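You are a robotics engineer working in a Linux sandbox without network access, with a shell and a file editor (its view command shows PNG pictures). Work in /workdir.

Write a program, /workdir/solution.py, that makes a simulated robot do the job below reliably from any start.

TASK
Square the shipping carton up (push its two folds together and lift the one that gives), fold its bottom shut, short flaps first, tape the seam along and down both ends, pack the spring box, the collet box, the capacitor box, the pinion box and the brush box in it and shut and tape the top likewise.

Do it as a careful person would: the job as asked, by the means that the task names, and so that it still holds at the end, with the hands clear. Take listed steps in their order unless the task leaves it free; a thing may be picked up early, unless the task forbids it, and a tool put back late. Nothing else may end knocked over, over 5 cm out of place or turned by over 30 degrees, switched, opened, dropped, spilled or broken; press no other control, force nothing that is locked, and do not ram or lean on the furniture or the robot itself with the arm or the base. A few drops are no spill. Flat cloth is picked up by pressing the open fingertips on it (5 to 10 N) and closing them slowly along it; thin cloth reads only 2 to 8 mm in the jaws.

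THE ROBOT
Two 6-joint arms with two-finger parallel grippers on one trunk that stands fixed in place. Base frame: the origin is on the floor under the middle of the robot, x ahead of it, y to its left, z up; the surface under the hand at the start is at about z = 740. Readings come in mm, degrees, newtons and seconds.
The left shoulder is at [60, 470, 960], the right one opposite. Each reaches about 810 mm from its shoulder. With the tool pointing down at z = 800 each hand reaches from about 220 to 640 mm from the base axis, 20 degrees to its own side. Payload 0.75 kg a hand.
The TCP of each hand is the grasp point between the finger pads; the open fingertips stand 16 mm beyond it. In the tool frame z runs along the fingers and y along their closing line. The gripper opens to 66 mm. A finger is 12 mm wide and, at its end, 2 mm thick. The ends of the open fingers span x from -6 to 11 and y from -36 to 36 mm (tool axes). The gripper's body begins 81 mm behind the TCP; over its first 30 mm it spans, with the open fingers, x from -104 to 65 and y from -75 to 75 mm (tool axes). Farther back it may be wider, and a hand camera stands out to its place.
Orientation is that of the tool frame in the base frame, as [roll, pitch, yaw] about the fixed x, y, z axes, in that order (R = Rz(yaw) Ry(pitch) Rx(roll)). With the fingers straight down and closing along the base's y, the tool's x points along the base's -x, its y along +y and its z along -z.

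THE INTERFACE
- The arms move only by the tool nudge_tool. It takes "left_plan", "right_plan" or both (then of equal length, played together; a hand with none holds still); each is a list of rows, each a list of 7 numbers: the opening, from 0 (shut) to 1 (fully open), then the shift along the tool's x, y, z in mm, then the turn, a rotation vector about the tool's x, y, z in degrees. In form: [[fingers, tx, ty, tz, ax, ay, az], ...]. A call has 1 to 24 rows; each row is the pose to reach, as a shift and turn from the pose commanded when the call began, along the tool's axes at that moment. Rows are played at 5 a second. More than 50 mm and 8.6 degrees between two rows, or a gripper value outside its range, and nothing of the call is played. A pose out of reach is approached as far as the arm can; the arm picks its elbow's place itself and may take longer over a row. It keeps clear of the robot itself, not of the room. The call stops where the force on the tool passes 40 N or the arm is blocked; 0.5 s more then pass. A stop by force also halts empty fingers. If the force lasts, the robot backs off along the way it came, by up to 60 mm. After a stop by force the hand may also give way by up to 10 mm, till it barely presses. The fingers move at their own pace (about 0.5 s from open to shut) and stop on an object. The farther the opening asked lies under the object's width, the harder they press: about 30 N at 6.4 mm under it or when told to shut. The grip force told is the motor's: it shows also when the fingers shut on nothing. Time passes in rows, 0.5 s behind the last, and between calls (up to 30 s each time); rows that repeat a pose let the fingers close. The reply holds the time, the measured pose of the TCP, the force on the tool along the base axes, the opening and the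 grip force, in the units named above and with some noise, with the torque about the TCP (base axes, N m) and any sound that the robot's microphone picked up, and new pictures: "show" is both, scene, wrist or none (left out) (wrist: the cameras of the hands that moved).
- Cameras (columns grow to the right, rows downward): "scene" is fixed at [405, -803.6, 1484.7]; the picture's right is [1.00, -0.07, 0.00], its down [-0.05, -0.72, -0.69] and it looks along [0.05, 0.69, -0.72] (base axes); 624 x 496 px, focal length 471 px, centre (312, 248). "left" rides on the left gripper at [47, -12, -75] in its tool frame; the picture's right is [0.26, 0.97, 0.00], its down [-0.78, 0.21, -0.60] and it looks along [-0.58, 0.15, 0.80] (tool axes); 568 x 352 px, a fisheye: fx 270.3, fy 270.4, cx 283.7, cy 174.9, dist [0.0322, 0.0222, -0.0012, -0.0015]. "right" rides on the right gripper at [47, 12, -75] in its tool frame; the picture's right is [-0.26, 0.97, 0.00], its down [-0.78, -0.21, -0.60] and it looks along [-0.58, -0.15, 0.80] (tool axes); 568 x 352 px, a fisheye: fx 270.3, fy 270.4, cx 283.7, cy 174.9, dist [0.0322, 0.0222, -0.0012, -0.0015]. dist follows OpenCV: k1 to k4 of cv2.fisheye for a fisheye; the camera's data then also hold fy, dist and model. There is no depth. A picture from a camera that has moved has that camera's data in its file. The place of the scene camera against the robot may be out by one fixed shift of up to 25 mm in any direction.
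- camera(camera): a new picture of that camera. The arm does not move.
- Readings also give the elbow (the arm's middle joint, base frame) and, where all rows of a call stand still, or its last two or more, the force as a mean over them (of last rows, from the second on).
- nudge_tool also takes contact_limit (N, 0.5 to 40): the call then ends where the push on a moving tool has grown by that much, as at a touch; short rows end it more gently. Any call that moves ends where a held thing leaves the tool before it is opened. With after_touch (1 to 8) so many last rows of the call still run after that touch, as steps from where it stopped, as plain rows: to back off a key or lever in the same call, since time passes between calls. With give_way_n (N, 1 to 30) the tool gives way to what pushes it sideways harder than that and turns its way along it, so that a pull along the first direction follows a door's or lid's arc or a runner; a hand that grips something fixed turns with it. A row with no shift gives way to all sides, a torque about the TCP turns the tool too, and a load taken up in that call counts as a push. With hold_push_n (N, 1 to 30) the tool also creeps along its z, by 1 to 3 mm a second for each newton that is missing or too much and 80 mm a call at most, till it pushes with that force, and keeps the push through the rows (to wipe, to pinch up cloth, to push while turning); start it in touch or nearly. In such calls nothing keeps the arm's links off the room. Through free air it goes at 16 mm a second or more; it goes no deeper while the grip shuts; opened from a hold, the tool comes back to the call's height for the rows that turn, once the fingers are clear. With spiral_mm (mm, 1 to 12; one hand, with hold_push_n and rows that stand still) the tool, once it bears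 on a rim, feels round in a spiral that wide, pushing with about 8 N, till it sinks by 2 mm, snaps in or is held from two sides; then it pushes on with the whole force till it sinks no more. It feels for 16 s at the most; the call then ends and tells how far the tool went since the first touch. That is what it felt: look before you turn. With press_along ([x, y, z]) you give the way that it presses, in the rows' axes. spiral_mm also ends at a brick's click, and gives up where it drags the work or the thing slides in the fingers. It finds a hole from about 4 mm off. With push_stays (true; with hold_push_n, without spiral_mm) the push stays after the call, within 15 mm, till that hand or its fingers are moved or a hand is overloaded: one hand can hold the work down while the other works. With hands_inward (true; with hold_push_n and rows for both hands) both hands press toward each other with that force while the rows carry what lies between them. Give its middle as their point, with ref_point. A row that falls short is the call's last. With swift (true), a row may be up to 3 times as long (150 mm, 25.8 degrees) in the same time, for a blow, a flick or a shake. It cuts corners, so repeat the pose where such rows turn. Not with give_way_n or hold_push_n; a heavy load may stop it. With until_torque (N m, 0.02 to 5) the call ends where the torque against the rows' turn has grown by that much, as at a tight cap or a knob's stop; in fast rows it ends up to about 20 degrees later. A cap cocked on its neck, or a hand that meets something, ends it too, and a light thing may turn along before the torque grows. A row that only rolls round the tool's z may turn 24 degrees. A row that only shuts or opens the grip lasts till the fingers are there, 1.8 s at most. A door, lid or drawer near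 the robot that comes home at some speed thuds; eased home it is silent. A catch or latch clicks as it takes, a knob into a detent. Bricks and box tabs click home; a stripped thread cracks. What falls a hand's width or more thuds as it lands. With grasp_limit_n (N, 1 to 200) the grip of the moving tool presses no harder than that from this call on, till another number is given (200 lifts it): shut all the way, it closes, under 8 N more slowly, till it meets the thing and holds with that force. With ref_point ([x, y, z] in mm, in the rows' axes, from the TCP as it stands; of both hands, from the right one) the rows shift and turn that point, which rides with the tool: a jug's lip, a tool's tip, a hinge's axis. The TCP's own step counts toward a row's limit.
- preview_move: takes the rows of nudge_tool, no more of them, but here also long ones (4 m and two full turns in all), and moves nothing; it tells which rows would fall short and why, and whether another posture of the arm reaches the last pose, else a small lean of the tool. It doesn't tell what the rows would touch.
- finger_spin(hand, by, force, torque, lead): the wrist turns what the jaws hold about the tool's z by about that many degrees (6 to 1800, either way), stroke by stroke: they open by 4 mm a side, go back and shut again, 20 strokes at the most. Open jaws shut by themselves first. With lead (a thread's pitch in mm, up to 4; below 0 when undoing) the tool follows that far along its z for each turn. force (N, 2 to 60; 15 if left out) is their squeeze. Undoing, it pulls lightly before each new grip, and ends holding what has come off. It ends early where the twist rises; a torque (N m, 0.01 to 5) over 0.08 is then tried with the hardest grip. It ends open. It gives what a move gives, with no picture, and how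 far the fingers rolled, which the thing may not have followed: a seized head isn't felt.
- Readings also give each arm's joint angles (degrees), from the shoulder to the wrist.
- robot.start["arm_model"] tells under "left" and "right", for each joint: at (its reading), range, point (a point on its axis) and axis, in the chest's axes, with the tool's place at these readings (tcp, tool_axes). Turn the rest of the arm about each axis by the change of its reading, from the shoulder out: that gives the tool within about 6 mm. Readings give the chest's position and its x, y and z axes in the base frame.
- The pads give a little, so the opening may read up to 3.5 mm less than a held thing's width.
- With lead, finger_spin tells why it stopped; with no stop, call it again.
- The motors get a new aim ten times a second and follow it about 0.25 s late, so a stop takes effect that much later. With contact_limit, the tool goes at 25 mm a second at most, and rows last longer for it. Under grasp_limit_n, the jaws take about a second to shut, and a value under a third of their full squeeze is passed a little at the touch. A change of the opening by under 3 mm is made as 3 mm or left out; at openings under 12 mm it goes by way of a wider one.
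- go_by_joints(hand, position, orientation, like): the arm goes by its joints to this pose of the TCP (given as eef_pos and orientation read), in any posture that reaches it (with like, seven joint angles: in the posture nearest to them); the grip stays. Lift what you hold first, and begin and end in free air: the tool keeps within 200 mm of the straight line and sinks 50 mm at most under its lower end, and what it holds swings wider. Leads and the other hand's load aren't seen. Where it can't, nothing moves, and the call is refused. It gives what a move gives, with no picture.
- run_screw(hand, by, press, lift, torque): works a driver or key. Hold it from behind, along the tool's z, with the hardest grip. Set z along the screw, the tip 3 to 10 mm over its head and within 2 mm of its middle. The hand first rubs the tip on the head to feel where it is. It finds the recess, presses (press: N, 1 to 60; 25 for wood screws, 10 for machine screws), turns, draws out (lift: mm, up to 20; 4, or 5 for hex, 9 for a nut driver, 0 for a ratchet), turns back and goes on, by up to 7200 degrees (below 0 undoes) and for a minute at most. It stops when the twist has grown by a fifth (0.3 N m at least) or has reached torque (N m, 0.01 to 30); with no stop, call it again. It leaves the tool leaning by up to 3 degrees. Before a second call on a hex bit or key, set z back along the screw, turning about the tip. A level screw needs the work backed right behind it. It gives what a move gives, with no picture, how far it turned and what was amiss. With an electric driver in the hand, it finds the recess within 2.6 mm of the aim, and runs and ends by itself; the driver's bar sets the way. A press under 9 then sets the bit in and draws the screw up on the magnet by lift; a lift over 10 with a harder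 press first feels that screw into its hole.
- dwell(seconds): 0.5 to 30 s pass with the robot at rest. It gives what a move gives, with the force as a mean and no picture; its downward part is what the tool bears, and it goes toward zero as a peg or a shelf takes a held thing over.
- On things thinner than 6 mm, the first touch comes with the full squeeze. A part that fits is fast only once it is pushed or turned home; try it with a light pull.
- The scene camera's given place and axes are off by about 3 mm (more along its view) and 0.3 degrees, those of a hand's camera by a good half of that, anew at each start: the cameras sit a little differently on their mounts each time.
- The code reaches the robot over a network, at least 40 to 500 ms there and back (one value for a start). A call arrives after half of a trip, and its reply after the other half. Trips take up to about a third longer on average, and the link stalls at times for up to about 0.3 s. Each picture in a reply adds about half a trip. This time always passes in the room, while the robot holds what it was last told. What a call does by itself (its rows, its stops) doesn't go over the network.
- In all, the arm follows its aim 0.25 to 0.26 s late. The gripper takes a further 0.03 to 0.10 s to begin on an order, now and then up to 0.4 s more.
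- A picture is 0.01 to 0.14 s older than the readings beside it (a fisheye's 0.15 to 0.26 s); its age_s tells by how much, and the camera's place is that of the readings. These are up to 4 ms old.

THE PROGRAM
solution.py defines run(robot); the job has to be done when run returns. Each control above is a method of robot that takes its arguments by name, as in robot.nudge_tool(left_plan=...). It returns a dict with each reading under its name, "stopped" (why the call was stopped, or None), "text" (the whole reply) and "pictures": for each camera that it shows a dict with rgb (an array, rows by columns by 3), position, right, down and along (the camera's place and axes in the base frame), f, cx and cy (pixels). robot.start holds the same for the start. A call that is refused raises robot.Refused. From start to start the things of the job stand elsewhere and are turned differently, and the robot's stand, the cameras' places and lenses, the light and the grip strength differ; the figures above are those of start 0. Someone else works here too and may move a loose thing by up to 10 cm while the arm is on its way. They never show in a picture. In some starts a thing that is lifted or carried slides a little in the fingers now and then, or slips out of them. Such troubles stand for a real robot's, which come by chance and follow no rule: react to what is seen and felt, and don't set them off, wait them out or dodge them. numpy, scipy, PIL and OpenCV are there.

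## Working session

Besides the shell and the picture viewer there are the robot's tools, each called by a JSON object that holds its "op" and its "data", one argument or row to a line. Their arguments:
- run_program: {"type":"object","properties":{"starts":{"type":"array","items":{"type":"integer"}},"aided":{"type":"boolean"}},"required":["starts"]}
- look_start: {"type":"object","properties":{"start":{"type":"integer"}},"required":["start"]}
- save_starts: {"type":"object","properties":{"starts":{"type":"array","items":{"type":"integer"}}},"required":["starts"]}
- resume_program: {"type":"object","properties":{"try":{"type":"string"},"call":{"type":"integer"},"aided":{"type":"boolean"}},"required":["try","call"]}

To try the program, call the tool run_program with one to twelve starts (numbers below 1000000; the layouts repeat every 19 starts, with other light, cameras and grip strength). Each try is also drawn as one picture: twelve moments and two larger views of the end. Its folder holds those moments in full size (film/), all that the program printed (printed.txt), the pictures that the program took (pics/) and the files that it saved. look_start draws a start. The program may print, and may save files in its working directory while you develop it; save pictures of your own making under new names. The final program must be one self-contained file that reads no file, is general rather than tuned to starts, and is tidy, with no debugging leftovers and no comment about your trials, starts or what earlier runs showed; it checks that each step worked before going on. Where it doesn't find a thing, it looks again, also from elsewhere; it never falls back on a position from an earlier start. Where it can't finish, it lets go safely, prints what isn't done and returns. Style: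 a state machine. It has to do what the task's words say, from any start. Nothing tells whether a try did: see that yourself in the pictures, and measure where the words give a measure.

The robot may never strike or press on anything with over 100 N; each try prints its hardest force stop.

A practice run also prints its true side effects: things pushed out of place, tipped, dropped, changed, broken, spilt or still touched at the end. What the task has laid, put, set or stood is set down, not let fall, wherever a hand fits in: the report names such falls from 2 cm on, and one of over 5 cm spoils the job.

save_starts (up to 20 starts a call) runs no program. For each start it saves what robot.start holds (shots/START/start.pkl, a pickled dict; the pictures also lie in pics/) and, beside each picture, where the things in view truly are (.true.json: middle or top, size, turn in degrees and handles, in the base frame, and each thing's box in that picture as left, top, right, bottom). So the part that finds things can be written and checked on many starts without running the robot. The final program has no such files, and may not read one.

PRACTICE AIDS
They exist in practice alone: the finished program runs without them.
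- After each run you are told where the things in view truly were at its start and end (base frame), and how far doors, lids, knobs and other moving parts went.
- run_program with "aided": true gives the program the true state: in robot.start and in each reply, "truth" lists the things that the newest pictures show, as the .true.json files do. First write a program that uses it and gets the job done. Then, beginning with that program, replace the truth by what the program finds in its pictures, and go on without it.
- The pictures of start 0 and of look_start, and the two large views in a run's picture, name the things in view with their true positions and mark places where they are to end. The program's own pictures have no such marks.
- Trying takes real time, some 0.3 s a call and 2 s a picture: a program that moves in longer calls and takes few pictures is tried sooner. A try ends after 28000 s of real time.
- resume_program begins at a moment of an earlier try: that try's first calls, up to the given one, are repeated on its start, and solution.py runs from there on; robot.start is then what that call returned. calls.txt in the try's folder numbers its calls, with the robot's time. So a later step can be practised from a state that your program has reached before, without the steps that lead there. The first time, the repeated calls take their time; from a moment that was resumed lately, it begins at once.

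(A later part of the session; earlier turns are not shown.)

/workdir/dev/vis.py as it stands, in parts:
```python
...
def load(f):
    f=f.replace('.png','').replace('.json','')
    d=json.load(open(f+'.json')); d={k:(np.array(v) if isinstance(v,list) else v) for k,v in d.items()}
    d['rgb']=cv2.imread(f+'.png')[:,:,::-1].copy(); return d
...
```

View /workdir/view/a.png

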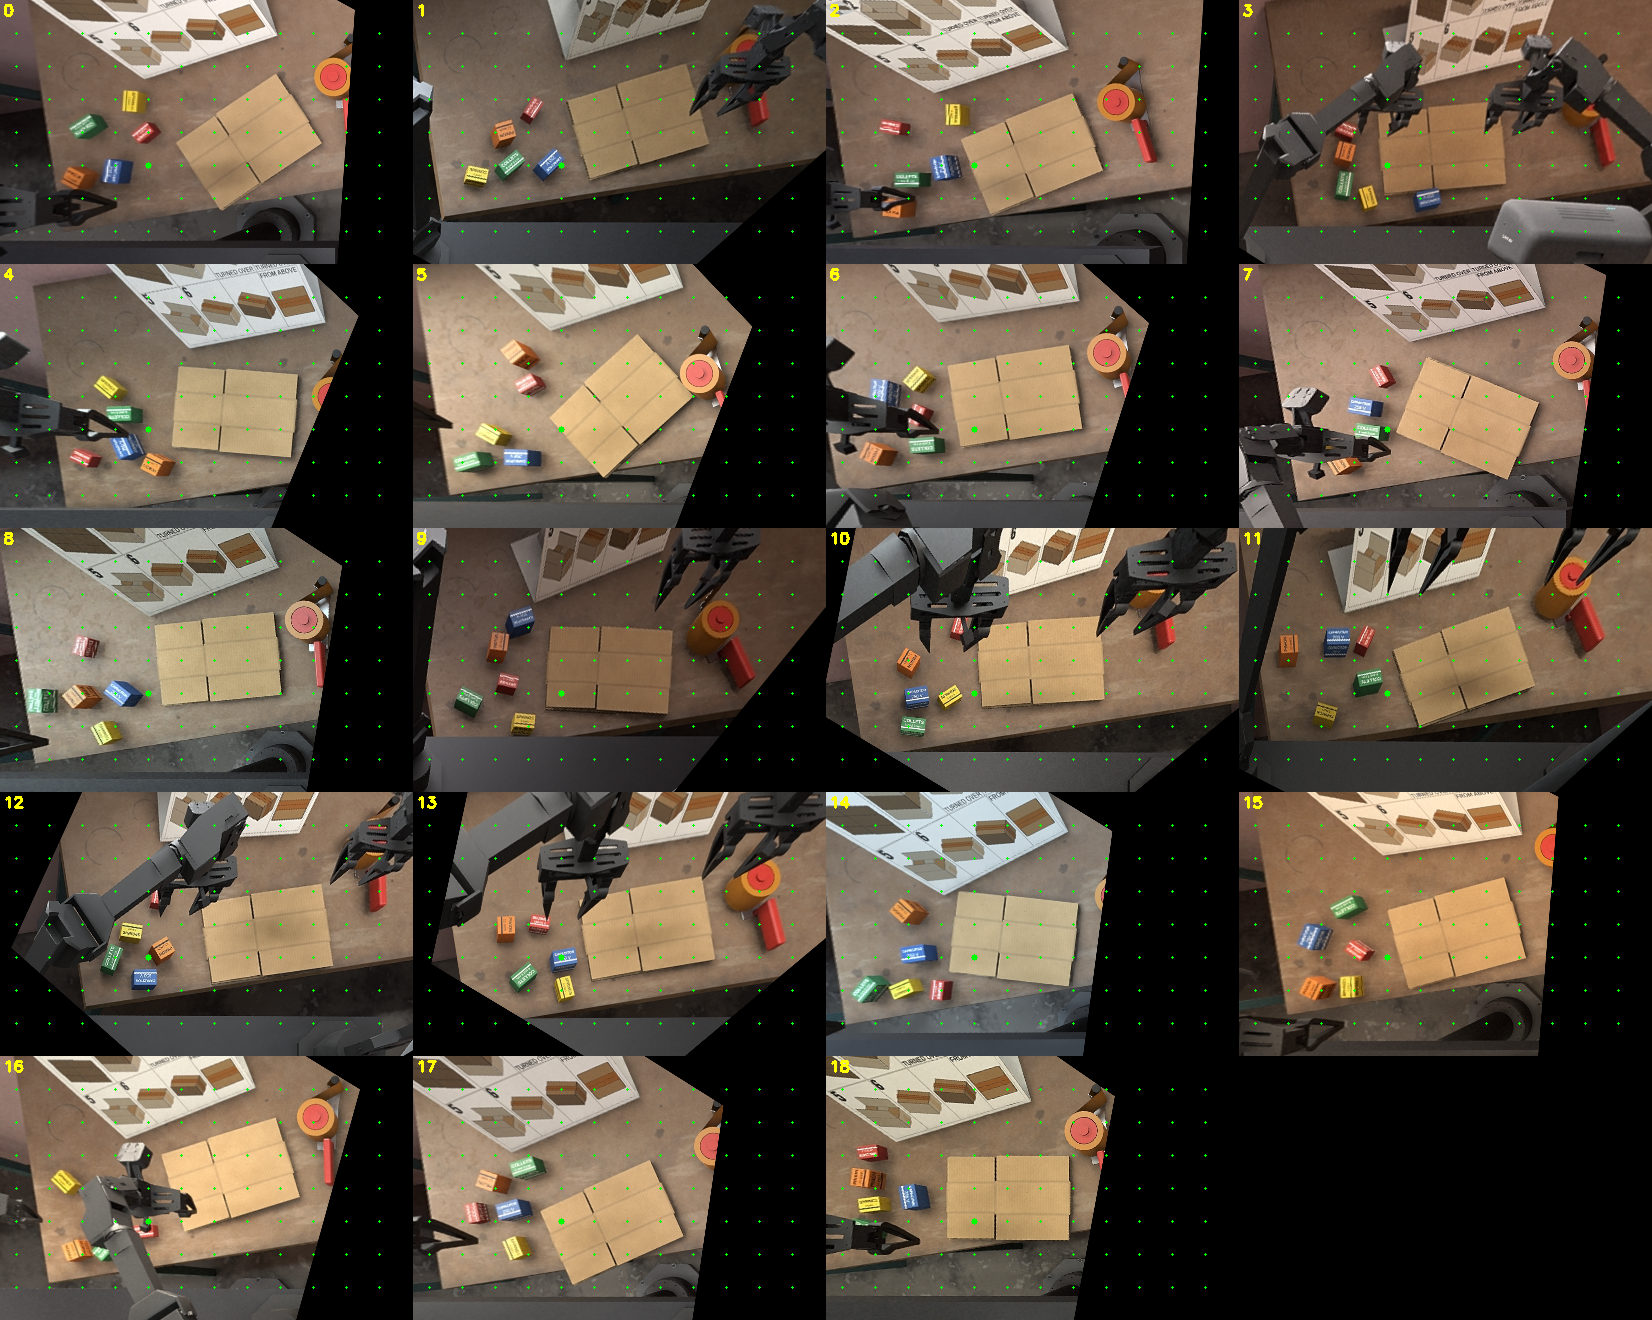

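```bash
cd /workdir && cat dev/lib.py && cat solution.py && ls runs | tail -5
```

```text
import numpy as np, pickle, os
from scipy.spatial.transform import Rotation as Rot, Slerp
np.set_printoptions(suppress=True, precision=1, linewidth=200)
Z=np.array([0,0,1.0])
def rpy(o): return Rot.from_euler('xyz', o, degrees=True).as_matrix()
def to_rpy(R): return [float(v) for v in Rot.from_matrix(R).as_euler('xyz',degrees=True)]
def rv(v): return Rot.from_rotvec(v,degrees=True).as_matrix()
def to_rv(R): return Rot.from_matrix(R).as_rotvec(degrees=True)
def unit(v): v=np.asarray(v,float); return v/np.linalg.norm(v)
def frame(z, y):
    z=unit(z); y=np.asarray(y,float); y=unit(y-z*(y@z)); return np.c_[np.cross(y,z),y,z]
def framex(z, x):
    z=unit(z); x=np.asarray(x,float); x=unit(x-z*(x@z)); return np.c_[x,np.cross(z,x),z]
def sd(a): return np.sin(np.radians(a))
def cd(a): return np.cos(np.radians(a))
def Rx(a): c,s=cd(a),sd(a); return np.array([[1,0,0],[0,c,-s],[0,s,c]])
def Ry(a): c,s=cd(a),sd(a); return np.array([[c,0,s],[0,1,0],[-s,0,c]])
def Rz(a): c,s=cd(a),sd(a); return np.array([[c,-s,0],[s,c,0],[0,0,1]])
UP,FORE,HAND,OFF=305.94,300.0,200.0,11.31
SH={'left':np.array([60,470,960.]),'right':np.array([60,-470,960.])}
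SG={'left':np.array([-1,1,1,-1,1,-1]),'right':np.ones(6)}
LO=np.array([-175,-104,2,-175,-105,-175.]); HI=np.array([175,70,178,175,126,175.])
T6=Ry(90)
def q6(j): return np.array([j[0],j[1],j[3],j[4],j[5],j[6]],float)
def q7(q): return [float(v) for v in (q[0],q[1],0,q[2],q[3],q[4],q[5])]
def fk(n,q,full=False):
    q=np.asarray(q)*SG[n]
    R1=Rz(q[0]); R2=R1@Ry(q[1]); e=SH[n]+R2@Ry(OFF)@[0,0,UP]
    R3=R2@Ry(q[2]-90); w=e+R3@[FORE,0,0]
    R4=R3@Rx(q[3]); R5=R4@Ry(q[4]); R6=R5@Rx(q[5])
    p=w+R6@[HAND,0,0]
    if full: return p,R6@T6,[SH[n],SH[n],e,w,w,w],[s*a for s,a in zip(SG[n],[Z,R1[:,1],R1[:,1],R3[:,0],R4[:,1],R5[:,0]])]
    return p,R6@T6
def ik(n,p,R,near=None):
    w=np.asarray(p)-HAND*R[:,2]-SH[n]
    d=np.linalg.norm(w)
    if d>UP+FORE-0.5: return None
    q1=np.degrees(np.arctan2(w[1],w[0])); r=np.hypot(w[0],w[1])
    a=np.degrees(np.arccos((UP*UP+d*d-FORE*FORE)/(2*UP*d))); b=np.degrees(np.arccos((UP*UP+FORE*FORE-d*d)/(2*UP*FORE)))
    q2=np.degrees(np.arctan2(r,w[2]))-a-OFF; q3=180-b+OFF
    M=(Rz(q1)@Ry(q2+q3-90)).T@R@T6.T
    q5=np.degrees(np.arccos(np.clip(M[0,0],-1,1))); q4=np.degrees(np.arctan2(M[1,0],-M[2,0])); q6_=np.degrees(np.arctan2(M[0,1],M[0,2]))
    wr=lambda a:(a+180)%360-180
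    c=[np.array([q1,q2,q3,q4,q5,q6_])*SG[n],np.array([q1,q2,q3,wr(q4+180),-q5,wr(q6_+180)])*SG[n]]
    if near is None: return c[0]
    return min(c,key=lambda q:np.abs(q-near).sum())
def inlim(q): return q is not None and np.all(q>=LO) and np.all(q<=HI)

class Bot:
    def __init__(s,robot,state=None):
        s.r=robot; s.rep=robot.start; s.log=[]; s.ncall=0; s.truth={}
        s.cmd={n:[np.array(robot.start[n+'_eef_pos']),rpy(robot.start[n+'_orientation']),1.0] for n in SH}
        if state:
            f,k=state
            lg=pickle.load(open(f'/workdir/runs/{f}/log.pkl','rb'))
            s.log=[e for e in lg if e['n']<=k]; s.cmd=s.log[-1]['cmd']; s.ncall=k
            s.cmd={n:list(v) for n,v in s.cmd.items()}
            for e in s.log:
                for t in e['rep'].get('truth',[]): s.truth[t['name']]=t
        for t in robot.start.get('truth',[]): s.truth[t['name']]=t
    def took(s,rep,kind=''):
        s.ncall+=1
        if 'left_eef_pos' in rep: s.rep=rep
        for t in rep.get('truth',[]): s.truth[t['name']]=t
        r={k:v for k,v in rep.items() if k!='pictures'}
        s.log.append(dict(n=s.ncall,kind=kind,cmd={n:list(v) for n,v in s.cmd.items()},rep=r))
        pickle.dump(s.log,open('log.pkl','wb'))
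        return rep
    def pose(s,n): return np.array(s.rep[n+'_eef_pos']),rpy(s.rep[n+'_orientation'])
    def q(s,n): return q6(s.rep[n+'_joint angles'])
    def report(s,n):
        p,R=s.pose(n); c=s.cmd[n]
        extra=[l for l in s.rep['text'].split('\n') if not l.startswith(('left_','right_','chest','clock')) and 'joints allow' not in l]
        print(f"#{s.ncall} t={s.rep['clock']} {n[0]} at {p} d={p-c[0]} r={to_rv(R@c[1].T)} F={np.array(s.rep[n+'_force'])} op={s.rep[n+'_opening']} {s.rep['stopped'] or ''} {' '.join(extra)}")
    def joint(s,n,p,R,like=None):
        kw={} if like is None else {'like':q7(like)}
        rep=s.r.go_by_joints(hand=n,position=[float(v) for v in p],orientation=to_rpy(R),**kw)
        s.cmd[n][:2]=[np.array(p,float),R]; s.took(rep,'joint'); s.report(n); return rep
    def go(s,step=40,ang=8,quiet=False,**kw):
        """left=/right=: list of waypoints (p,R[,g]); equal number for both"""
        way={n:kw.pop(n) for n in SH if n in kw}
        for n in way:
            if not isinstance(way[n],list): way[n]=[way[n]]
        K=max(len(w) for w in way.values())
        for n in way: way[n]=way[n]+[way[n][-1]]*(K-len(way[n]))
        cur={n:list(s.cmd[n]) for n in way}; rows={n:[] for n in way}
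        for k in range(K):
            tg={}
            m=1
            for n in way:
                w=way[n][k]; p=cur[n][0] if w[0] is None else np.array(w[0],float); R=cur[n][1] if w[1] is None else w[1]; g=w[2] if len(w)>2 else cur[n][2]
                tg[n]=[p,R,g]
                m=max(m,np.ceil(np.linalg.norm(p-cur[n][0])/step-1e-6),np.ceil(np.linalg.norm(to_rv(cur[n][1].T@R))/ang-1e-6))
            for n in way:
                d=to_rv(cur[n][1].T@tg[n][1])
                for i in range(1,int(m)+1):
                    rows[n].append([cur[n][0]+(tg[n][0]-cur[n][0])*i/m,cur[n][1]@rv(d*i/m),tg[n][2]])
                cur[n]=tg[n]
        N=len(next(iter(rows.values()))); show=kw.pop('show',None)
        for n in way:
            q=s.q(n)
            for p,R,g in rows[n]:
                q2=ik(n,p,R,q)
                if not inlim(q2): print('!! out of reach',n,p,q2); break
                q=q2
        for a in range(0,N,24):
            plan={}
            for n in way:
                p0,R0,_=s.cmd[n]
                plan[n+'_plan']=[[float(v) for v in (g,*(R0.T@(p-p0)),*to_rv(R0.T@R))] for p,R,g in rows[n][a:a+24]]
            if a+24>=N and show: plan['show']=show
            rep=s.r.nudge_tool(**plan,**kw)
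            for n in way: s.cmd[n]=list(rows[n][a:a+24][-1])
            s.took(rep,'nudge')
            if rep['stopped']:
                for n in way: s.cmd[n][:2]=s.pose(n)
                break
        if not quiet or rep['stopped']:
            for n in way: s.report(n)
        return rep
    def settle(s,tol=2.0,n_it=3,**tg):
        """integral correction of position toward targets {hand:(p,R)}"""
        for it in range(n_it):
            way={}
            for n,(p,R) in tg.items():
                a,A=s.pose(n)
                if np.linalg.norm(p-a)>tol: way[n]=(s.cmd[n][0]+(p-a),None)
            if not way: break
            s.go(quiet=True,**way)
        for n,(p,R) in tg.items(): print('   settled',n,s.pose(n)[0]-p,'#',s.ncall)
    def look(s,cam='scene'):
        rep=s.r.camera(camera=cam); s.took(rep,'cam'); return rep
    def dwell(s,t): return s.took(s.r.dwell(seconds=t),'dwell')
    def state(s,rep=None,gun=False):
        rep=rep or s.look()
        out=f"#{s.ncall} "
        for t in rep['truth']:
            n=t['name']
            if n=='shipping carton': out+=f"C{t['centre']} yaw{t['yaw']} tilt{t['tilt']} "
            elif 'now' in t: out+=''.join(w[0] for w in n.split()[2:]).upper().replace('F','f',0)+f"={t['now']:.0f} "
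            elif 'tape' in n and gun: out+=str(t)
        print(out)

KP=np.array([85,265,227,48,70,25])*np.pi/180   # N m / deg
SAG=np.array([0,-0.55,-0.6,0,0.1,0]); FRIC=np.array([0.33,0.38,0.5,0.4,0.25,0.35])
def jac(n,q,tip=0):
    p,R,P,A=fk(n,q,True); p=p+tip*R[:,2]
    return np.array([np.r_[np.cross(a,(p-o)/1000),a] for o,a in zip(P,A)]).T
def loaded(b,n,p,R,F,tip=14,g=None):
    """command that makes the hand at (p,R) push with F"""
    q=ik(n,p,R,b.q(n)); dq=jac(n,q,tip)[:3].T@np.asarray(F,float)/KP
    r=fk(n,q+dq+SAG)
    return r if g is None else (*r,g)
def push(b,n,tip=14):
    p,R=b.pose(n); q=ik(n,p,R,b.q(n)); qc=ik(n,b.cmd[n][0],b.cmd[n][1],q)
    if qc is None or q is None: return np.zeros(3)
    w=1/(FRIC*KP)
    return np.linalg.lstsq(jac(n,q,tip)[:3].T*w[:,None],(qc-q-SAG)*KP*w,rcond=None)[0]

def rel(b,**kw):
    """rows given as base-frame shifts from the present command: hand=[(g,dp),...]"""
    plan={}
    for n in SH:
        if n in kw:
            R=b.cmd[n][1]; plan[n+'_plan']=[[float(v) for v in (g,*(R.T@np.asarray(d,float)),0,0,0)] for g,d in kw.pop(n)]
    rep=b.r.nudge_tool(**plan,**kw); b.took(rep,'rel')
    return rep
def notes(rep): return ' | '.join(l for l in rep['text'].split('\n') if not l.startswith(('left_','right_','chest','clock')) and 'joints allow' not in l)
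def touch(b,hands,drop=12):
    """lower until the tips rest on the table; returns"""
    b.go(quiet=True,step=4,**{n:(b.cmd[n][0]-drop*Z,None) for n in hands})

def place(b,tol=0.8,n_it=5,verbose=True,**tg):
    """joint-space correction with the friction dead band jumped"""
    for it in range(n_it):
        way={}
        for n,t in tg.items():
            p,R=t[:2]; a,A=b.pose(n)
            if np.linalg.norm(p-a)<=tol: continue
            q=ik(n,a,A,b.q(n)); qd=ik(n,p,R,q); qc=ik(n,*b.cmd[n][:2],q)
            e=qd-q; lead=qc-q-SAG
            # wrist joints: only fix large errors, and let the first three joints make up for the rest
            move=np.abs(e)>np.array([0,0,0,1.0,1.0,1.5]); J=jac(n,q)[:3]*1000*np.pi/180
            e[3:]*=move[3:]
            e[:3]=np.linalg.solve(J[:,:3],p-a-J[:,3:]@e[3:])
            move[:3]=np.abs(e[:3])>0.03
            s=np.sign(e); new=np.where(s*lead>0.6*FRIC,lead,s*0.8*FRIC)
            qn=np.where(move,q+e+SAG+new,qc)
            way[n]=fk(n,qn)
        if not way: break
        b.go(quiet=True,**way)
    if verbose: print('   placed',*[f"{n} {b.pose(n)[0]-t[0]}" for n,t in tg.items()],'#',b.ncall,'it',it)
def find_table(b,n,drop=30,step=3):
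    z=b.pose(n)[0][2]; out=[]
    for i in range(int(drop/step)):
        b.go(quiet=True,**{n:(b.cmd[n][0]-step*Z,None)})
        z2=b.pose(n)[0][2]; out.append(round(z2,1))
        if len(out)>3 and out[-3]-out[-1]<0.4*step: break
    print('   z',out)
    return out[-1]

def touch_down(b,hands,step=2.5,maxn=16):
    """lower until each hand stalls; returns reading heights"""
    hist={n:[b.pose(n)[0][2]] for n in hands}; todo=list(hands)
    for i in range(maxn):
        b.go(quiet=True,**{n:(b.cmd[n][0]-step*Z,None) for n in todo})
        for n in list(todo):
            h=hist[n]; h.append(round(b.pose(n)[0][2],1))
            if h[0]-h[-1]>5 and h[-2]-h[-1]<0.35*step: todo.remove(n)
        if not todo: break
    print('   z',{n:np.array(h) for n,h in hist.items()},'#',b.ncall)
    return {n:h[-1] for n,h in hist.items()}

def tru(b,*keys):
    for k,t in b.truth.items():
        if any(x in k for x in keys): print('   ',{a:v for a,v in t.items() if a not in('box','size','moves','shut_open')})

ROLLER=np.array([141.5,-50.5,0])
def gunpose(t):
    """gun axes from truth (centre, handle, yaw, tilt): ambiguous in general, good for small roll"""
    gx=np.array([cd(t['yaw'])*cd(t['tilt']),sd(t['yaw'])*cd(t['tilt']),-sd(t['tilt'])]); gy=np.array([-sd(t['yaw']),cd(t['yaw']),0])
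    return np.array(t['centre']),np.c_[gx,gy,np.cross(gx,gy)]
def gunR(M,lean):
    """gun axes: travelling along M, handle leaning forward by lean from the vertical"""
    gx=-Z*cd(lean)-M*sd(lean); gy=Z*sd(lean)-M*cd(lean); return np.c_[gx,gy,np.cross(gx,gy)]

CAMP={'left':np.array([47,-12,-75.]),'right':np.array([47,12,-75.])}
def aim(n,at,frm,up=Z,near=None,tiltup=22):
    """tool pose that puts the hand camera at frm, seeing `at` above the fingertips"""
    d=unit(np.asarray(at,float)-frm); u=unit(up-d*(up@d)); a=36-tiltup
    z=d*cd(a)+u*sd(a); R=framex(z,u)
    return np.asarray(frm)-R@CAMP[n],R
import sys; sys.path.insert(0,'/workdir/dev')
from lib import *
def run(robot):
    b=Bot(robot,('027_start18',86))
    C=np.array([466,-19,740.]); X=Rz(-92)[:,0]; Y=np.cross(Z,X)
    P=lambda x,y,z: C+x*X+y*Y+z*Z
    pl,RL=b.pose('left')
    b.go(quiet=True,right=(P(330,0,150),None))
    b.go(quiet=True,step=5,left=(pl-10*Y+4*Z,None)); b.state()
    b.go(quiet=True,step=10,left=(pl-50*Y+30*Z,None)); b.state()
    b.go(quiet=True,step=20,left=(pl-90*Y+130*Z,None)); b.state()
    b.dwell(20); b.state()
025_start18
026_start18
027_start18
028_start18
029_start18
```

```bash
cd /workdir && cat dev/vis.py dev/ortho.py dev/mont.py; ls runs/029_start18 runs/029_start18/film; cat runs/029_start18/printed.txt | tail -30
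```

```text
import numpy as np, json, cv2
from lib import *
def load(f):
    f=f.replace('.png','').replace('.json','')
    d=json.load(open(f+'.json')); d={k:(np.array(v) if isinstance(v,list) else v) for k,v in d.items()}
    d['rgb']=cv2.imread(f+'.png')[:,:,::-1].copy(); return d
def camR(c):
    M=np.c_[c['right'],c['down'],c['along']]; u,_,v=np.linalg.svd(M); return u@v
def proj(c,P,R=None,t=None):
    R=camR(c) if R is None else R; t=c['position'] if t is None else t
    v=(np.atleast_2d(P)-t)@R
    if 'dist' in c:
        r=np.hypot(v[:,0],v[:,1])+1e-9; th=np.arctan2(r,v[:,2]); k=c['dist']; t2=np.minimum(th,1.6)**2
        d=th*(1+t2*(k[0]+t2*(k[1]+t2*(k[2]+t2*k[3]))))
        return np.c_[c['cx']+c['f']*d*v[:,0]/r,c['cy']+c['fy']*d*v[:,1]/r]
    return np.c_[c['cx']+c['f']*v[:,0]/v[:,2],c['cy']+c['f']*v[:,1]/v[:,2]]
def rays(c,uv,R=None):
    R=camR(c) if R is None else R; uv=np.atleast_2d(uv).astype(float)
    x=(uv[:,0]-c['cx'])/c['f']; y=(uv[:,1]-c['cy'])/c.get('fy',c['f'])
    if 'dist' in c:
        d=np.hypot(x,y)+1e-9; th=d.copy(); k=c['dist']
        for i in range(12):
            t2=th*th; th=d/(1+t2*(k[0]+t2*(k[1]+t2*(k[2]+t2*k[3]))))
        v=np.c_[np.sin(th)*x/d,np.sin(th)*y/d,np.cos(th)]
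    else:
        v=np.c_[x,y,np.ones(len(x))]; v/=np.linalg.norm(v,axis=1)[:,None]
    return v@R.T
def onplane(c,uv,z,R=None,t=None):
    t=c['position'] if t is None else t
    r=rays(c,uv,R); return t+r*((z-t[2])/r[:,2])[:,None]
def draw(im,c,segs,col=(0,255,0),s=1,R=None,t=None):
    for a,b in segs:
        uv=proj(c,np.linspace(a,b,12),R,t)
        if np.abs(uv).max()<5000: cv2.polylines(im,[np.round((uv+0.5)*s*16-8).astype(np.int32)],False,col,1,cv2.LINE_AA,4)
def boxsegs(c,size,yaw):
    R=Rz(yaw); h=np.array(size)/2; P=lambda a,b,d:np.array(c)+R@(h*[a,b,d]); S=[]
    for a,b,a2,b2 in((1,1,1,-1),(1,-1,-1,-1),(-1,-1,-1,1),(-1,1,1,1)):
        S+=[(P(a,b,1),P(a2,b2,1)),(P(a,b,-1),P(a2,b2,-1)),(P(a,b,1),P(a,b,-1))]
    return S
def truthsegs(th):
    S=[]
    for t in th:
        if t['name'].endswith(' box'): S+=boxsegs(t['centre'],t['size'],t['yaw'])
        if t['name']=='shipping carton':
            S+=boxsegs(np.array(t['centre'])+Rz(t['yaw'])@[75,0,9],[370,246,0],t['yaw'])
    return S
import sys; sys.path.insert(0,'/workdir/dev')
from vis import *
def ortho(c,O,ex,ey,xr,yr,s=3):
    xs=np.arange(xr[0],xr[1],1/s); ys=np.arange(yr[1],yr[0],-1/s)
    P=O+xs[None,:,None]*ex+ys[:,None,None]*ey
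    uv=proj(c,P.reshape(-1,3)).reshape(len(ys),len(xs),2).astype(np.float32)
    im=cv2.remap(c['rgb'],uv[...,0],uv[...,1],cv2.INTER_CUBIC)
    for x in range(int(np.ceil(xr[0]/20))*20,xr[1],20):
        for y in range(int(np.ceil(yr[0]/20))*20,yr[1],20):
            cv2.circle(im,(int((x-xr[0])*s),int((yr[1]-y)*s)),2 if x%100 or y%100 else 4,(0,255,0),-1)
    return im
if __name__=='__main__':
    G=np.array([552,-537,794.]); gx=Rz(14)[:,0]; gy=np.cross(Z,gx)
    ims=[ortho(load('runs/018_start13/pics/'+f),G,gx,gy,(-170,170),(-70,80),2.5) for f in ('002_right','006_right','011_right','000_scene')]
    cv2.imwrite('view/a.png',np.vstack([np.hstack(ims[:2]),np.hstack(ims[2:])])[:,:,::-1])
import sys,glob
from PIL import Image, ImageDraw
def mont(files,out,cols=3,scale=1.0):
    ims=[Image.open(f).convert('RGB') for f in files]
    w=int(max(i.width for i in ims)*scale); h=int(max(i.height for i in ims)*scale)
    rows=(len(ims)+cols-1)//cols
    M=Image.new('RGB',(w*min(cols,len(ims)),h*rows))
    for j,(im,f) in enumerate(zip(ims,files)):
        im=im.resize((int(im.width*scale),int(im.height*scale)),Image.LANCZOS)
        ImageDraw.Draw(im).text((3,3),f.split('/')[-1],fill=(255,255,0))
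        M.paste(im,((j%cols)*w,(j//cols)*h))
    M.save(out)
if __name__=='__main__':
    mont(sys.argv[4:],sys.argv[1],int(sys.argv[2]),float(sys.argv[3]))
runs/029_start18:
calls.txt
film
film.png
log.pkl
pics
printed.txt
solution.py

runs/029_start18/film:
00_73s.png
01_78s.png
02_84s.png
03_90s.png
04_95s.png
05_102s.png
06_106s.png
07_108s.png
08_111s.png
09_132s.png
10_132s.png
11_132s.png
#89 C[467.0, -13.0, 742.0] yaw-90.0 tilt0 FBF=0 RBF=-0 BBF=2 RW=103 LBF=0 BW=77 LW=103 FTF=0 RTF=-0 BTF=0 LTF=0 
#91 C[467.0, -13.0, 742.0] yaw-90.0 tilt0 FBF=0 RBF=-0 BBF=2 LBF=0 RW=82 BW=98 LW=82 RTF=-0 FTF=0 LTF=0 
#93 C[467.0, -13.0, 742.0] yaw-90.0 tilt0 BBF=2 RBF=-0 FBF=0 LBF=0 BW=98 RW=82 RTF=-0 LW=82 BTF=0 LTF=0 
#95 C[467.0, -13.0, 742.0] yaw-90.0 tilt0 BBF=2 RBF=-0 FBF=0 LBF=0 BW=98 RW=82 RTF=-0 LW=82 BTF=0 LTF=0 
```

View /workdir/runs/029_start18/film.png

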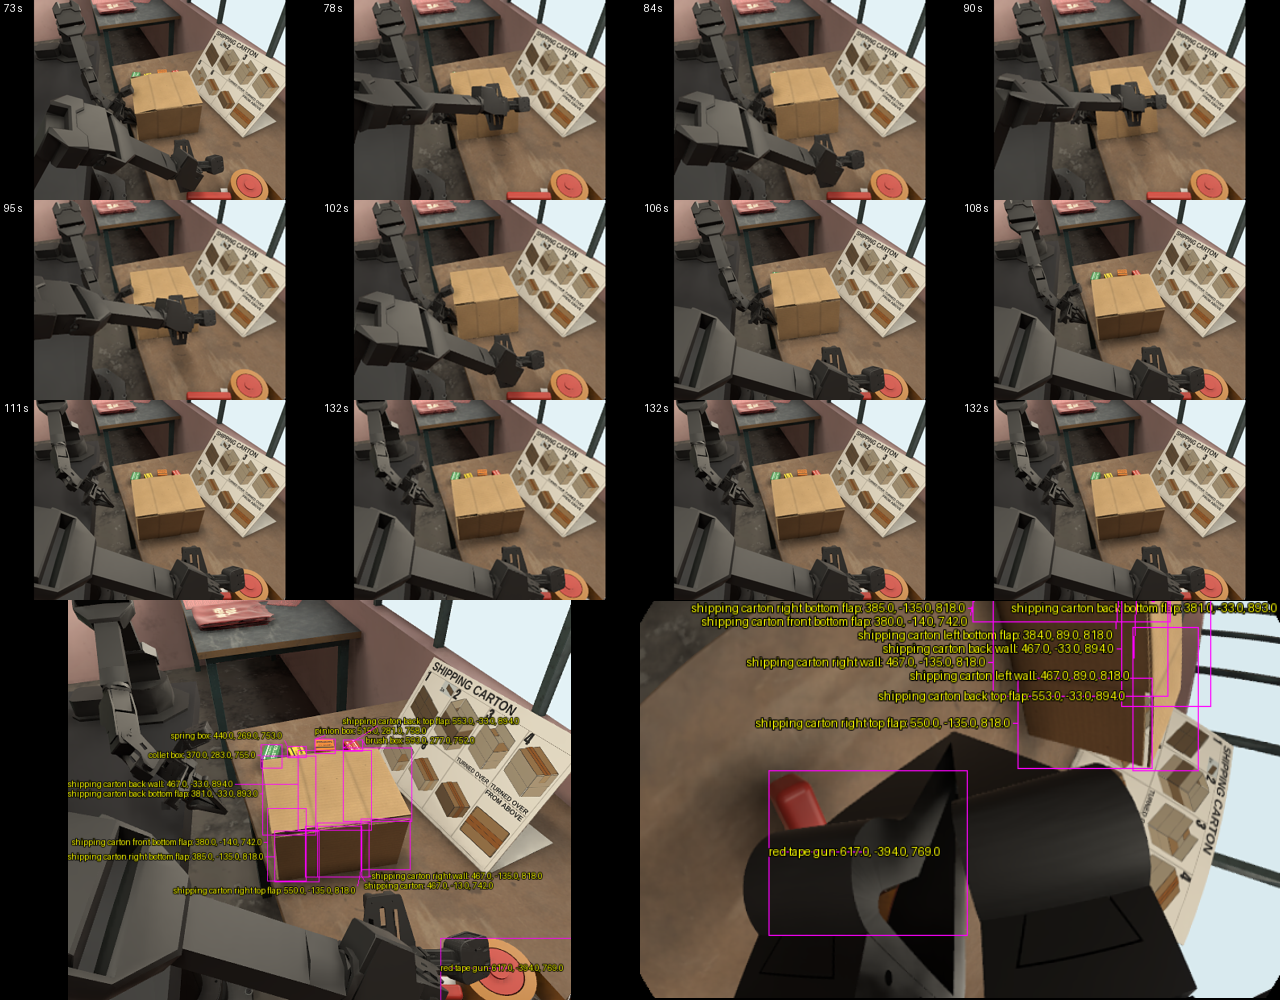

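```bash
cd /workdir && python3 -c "
import json
for t in json.load(open('shots/18/pics/000_scene.true.json'))['things']: print(t)
" ; ls shots/18 shots/18/pics; python3 -c "
import pickle
lg=pickle.load(open('/workdir/runs/029_start18/log.pkl','rb'))
print(lg[-1]['cmd']); print(lg[-2]['rep']['text'])
"
```

```text
{'name': 'shipping carton', 'centre': [463.0, -45.0, 742.0], 'size': [220.0, 96.0, 4.0], 'yaw': -90.0, 'tilt': 0, 'foot_top_z': [740.0, 743.0]}
{'name': 'spring box', 'centre': [440.0, 269.0, 753.0], 'size': [60.0, 40.0, 26.0], 'yaw': -82.0, 'tilt': 0, 'foot_top_z': [740.0, 766.0], 'box': [272, 181, 298, 209]}
{'name': 'shipping carton inside', 'top': [421.0, -45.0, 818.0], 'size': [208.0, 138.0], 'yaw': -90.0}
{'name': 'collet box', 'centre': [370.0, 283.0, 755.0], 'size': [70.0, 42.0, 30.0], 'yaw': -106.0, 'tilt': 0, 'foot_top_z': [740.0, 770.0], 'box': [240, 179, 265, 209]}
{'name': 'capacitor box', 'centre': [462.0, 148.0, 756.0], 'size': [66.0, 46.0, 32.0], 'yaw': -169.0, 'tilt': 0, 'foot_top_z': [740.0, 772.0], 'box': [285, 211, 324, 244]}
{'name': 'pinion box', 'centre': [515.0, 281.0, 758.0], 'size': [50.0, 50.0, 36.0], 'yaw': -7.0, 'tilt': 0, 'foot_top_z': [740.0, 776.0], 'box': [306, 172, 331, 200]}
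{'name': 'brush box', 'centre': [593.0, 277.0, 752.0], 'size': [56.0, 36.0, 24.0], 'yaw': 98.0, 'tilt': 0, 'foot_top_z': [740.0, 764.0], 'box': [341, 173, 366, 198]}
{'name': 'shipping carton front bottom flap', 'centre': [377.0, -44.0, 742.0], 'handles': [[347.0, -9.0, 742.0]], 'moves': 'turns', 'axis': [0.01, 1.0, 0.0], 'pivot': [415.0, -45.0, 742.0], 'now': 0.0, 'shut_open': [90.0, 0.0], 'box': [247, 269, 299, 327]}
{'name': 'shipping carton back bottom flap', 'centre': [376.0, -194.0, 751.0], 'handles': [[346.0, -230.0, 751.0]], 'moves': 'turns', 'axis': [-0.01, -1.0, 0.0], 'pivot': [414.0, -195.0, 751.0], 'now': 0.0, 'shut_open': [90.0, 0.0], 'box': [254, 321, 325, 452]}
{'name': 'shipping carton left bottom flap', 'centre': [381.0, -9.0, 748.0], 'handles': [[351.0, -33.0, 749.0]], 'moves': 'turns', 'axis': [-0.01, -1.0, 0.03], 'pivot': [419.0, -10.0, 748.0], 'now': 0.0, 'shut_open': [90.0, 0.0], 'box': [249, 262, 302, 326]}
{'name': 'shipping carton right bottom flap', 'centre': [380.0, -229.0, 744.0], 'handles': [[350.0, -205.0, 744.0]], 'moves': 'turns', 'axis': [0.01, 1.0, -0.03], 'pivot': [418.0, -230.0, 744.0], 'now': -0.0, 'shut_open': [90.0, 0.0], 'box': [272, 443, 324, 454]}
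{'name': 'shipping carton left wall', 'centre': [463.0, -10.0, 748.0], 'moves': 'turns', 'axis': [-1.0, 0.01, 0.0], 'pivot': [463.0, -85.0, 749.0], 'now': 2.0, 'shut_open': [90.0, 0.0], 'box': [289, 255, 355, 319]}
{'name': 'shipping carton back wall', 'centre': [462.0, -195.0, 751.0], 'moves': 'turns', 'axis': [-1.0, 0.01, 0.0], 'pivot': [462.0, -305.0, 749.0], 'now': 178.0, 'shut_open': [90.0, 0.0], 'box': [299, 312, 396, 446]}
{'name': 'shipping carton right wall', 'centre': [462.0, -230.0, 744.0], 'moves': 'turns', 'axis': [-1.0, 0.01, 0.0], 'pivot': [463.0, -155.0, 743.0], 'now': 2.0, 'shut_open': [90.0, 0.0], 'box': [327, 434, 393, 447]}
{'name': 'shipping carton front top flap', 'centre': [550.0, -45.0, 742.0], 'handles': [[579.0, -46.0, 742.0]], 'moves': 'turns', 'axis': [-0.01, -1.0, 0.0], 'pivot': [511.0, -45.0, 742.0], 'now': 0.0, 'shut_open': [90.0, 0.0], 'box': [358, 253, 399, 313]}
{'name': 'shipping carton left top flap', 'centre': [546.0, -10.0, 748.0], 'handles': [[576.0, -10.0, 748.0]], 'moves': 'turns', 'axis': [0.01, 1.0, -0.03], 'pivot': [508.0, -10.0, 748.0], 'now': 0.0, 'shut_open': [90.0, 0.0], 'box': [336, 252, 398, 312]}
shots/18:
pics
start.pkl

shots/18/pics:
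000_left.json
000_left.png
000_left.true.json
000_right.json
000_right.png
000_right.true.json
000_scene.json
000_scene.png
000_scene.true.json
{'left': [array([258.55482557, -36.5590453 , 893.1       ]), array([[-0.718468  , -0.01782837,  0.6953315 ],
       [-0.21607958,  0.95593116, -0.19875925],
       [-0.66114549, -0.2930491 , -0.69065829]]), 0], 'right': [array([ 454.48316609, -348.79897292,  890.        ]), array([[-0.99939964,  0.00449357,  0.0343535 ],
       [ 0.02776295,  0.69704039,  0.71649418],
       [-0.02072616,  0.71701778, -0.69674667]]), 0]}
clock: 131.8
left_eef_pos: [258.2, -31.4, 876.6]
left_orientation: [-159.5, 41.5, -164.7]
left_force: [1.0, -3.1, -2.8]
left_mean force: [0.83, -3.74, -3.87]
left_ft_torque: [-0.08, 0.0, -0.01]
left_opening: 0.0
left_grasp_force: 18.3
left_joint angles: [82.6, 33.8, 0.0, 88.3, -55.4, 53.5, 123.0]
left_elbow: [88.0, 254.9, 1176.0]
right_eef_pos: [452.3, -349.1, 878.7]
right_orientation: [134.5, -0.1, 178.6]
right_force: [2.2, -0.5, -2.2]
right_mean force: [2.67, 0.15, -3.2]
right_ft_torque: [0.02, -0.09, 0.02]
right_opening: 0.0
right_grasp_force: 18.3
right_joint angles: [-3.2, 21.4, 0.0, 110.0, 52.7, 63.5, -33.0]
right_elbow: [225.0, -479.1, 1217.1]
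chest position: [-0.1, -0.0, 960.0]
chest axes: [[1.0, 0.0, 0.0], [0.0, 1.0, 0.0], [0.0, 0.0, 1.0]]
```

```bash
cd /workdir && python3 -c "
from PIL import Image
im=Image.open('runs/029_start18/film/10_132s.png'); print(im.size)
im.crop((380,60,624,350)).resize((976,1160),Image.LANCZOS).save('view/a.png')
"; ls view | head -30
```

```text
(640, 400)
a.png
b.png
m0.png
m12.png
m18.png
m6.png
s0.png
```

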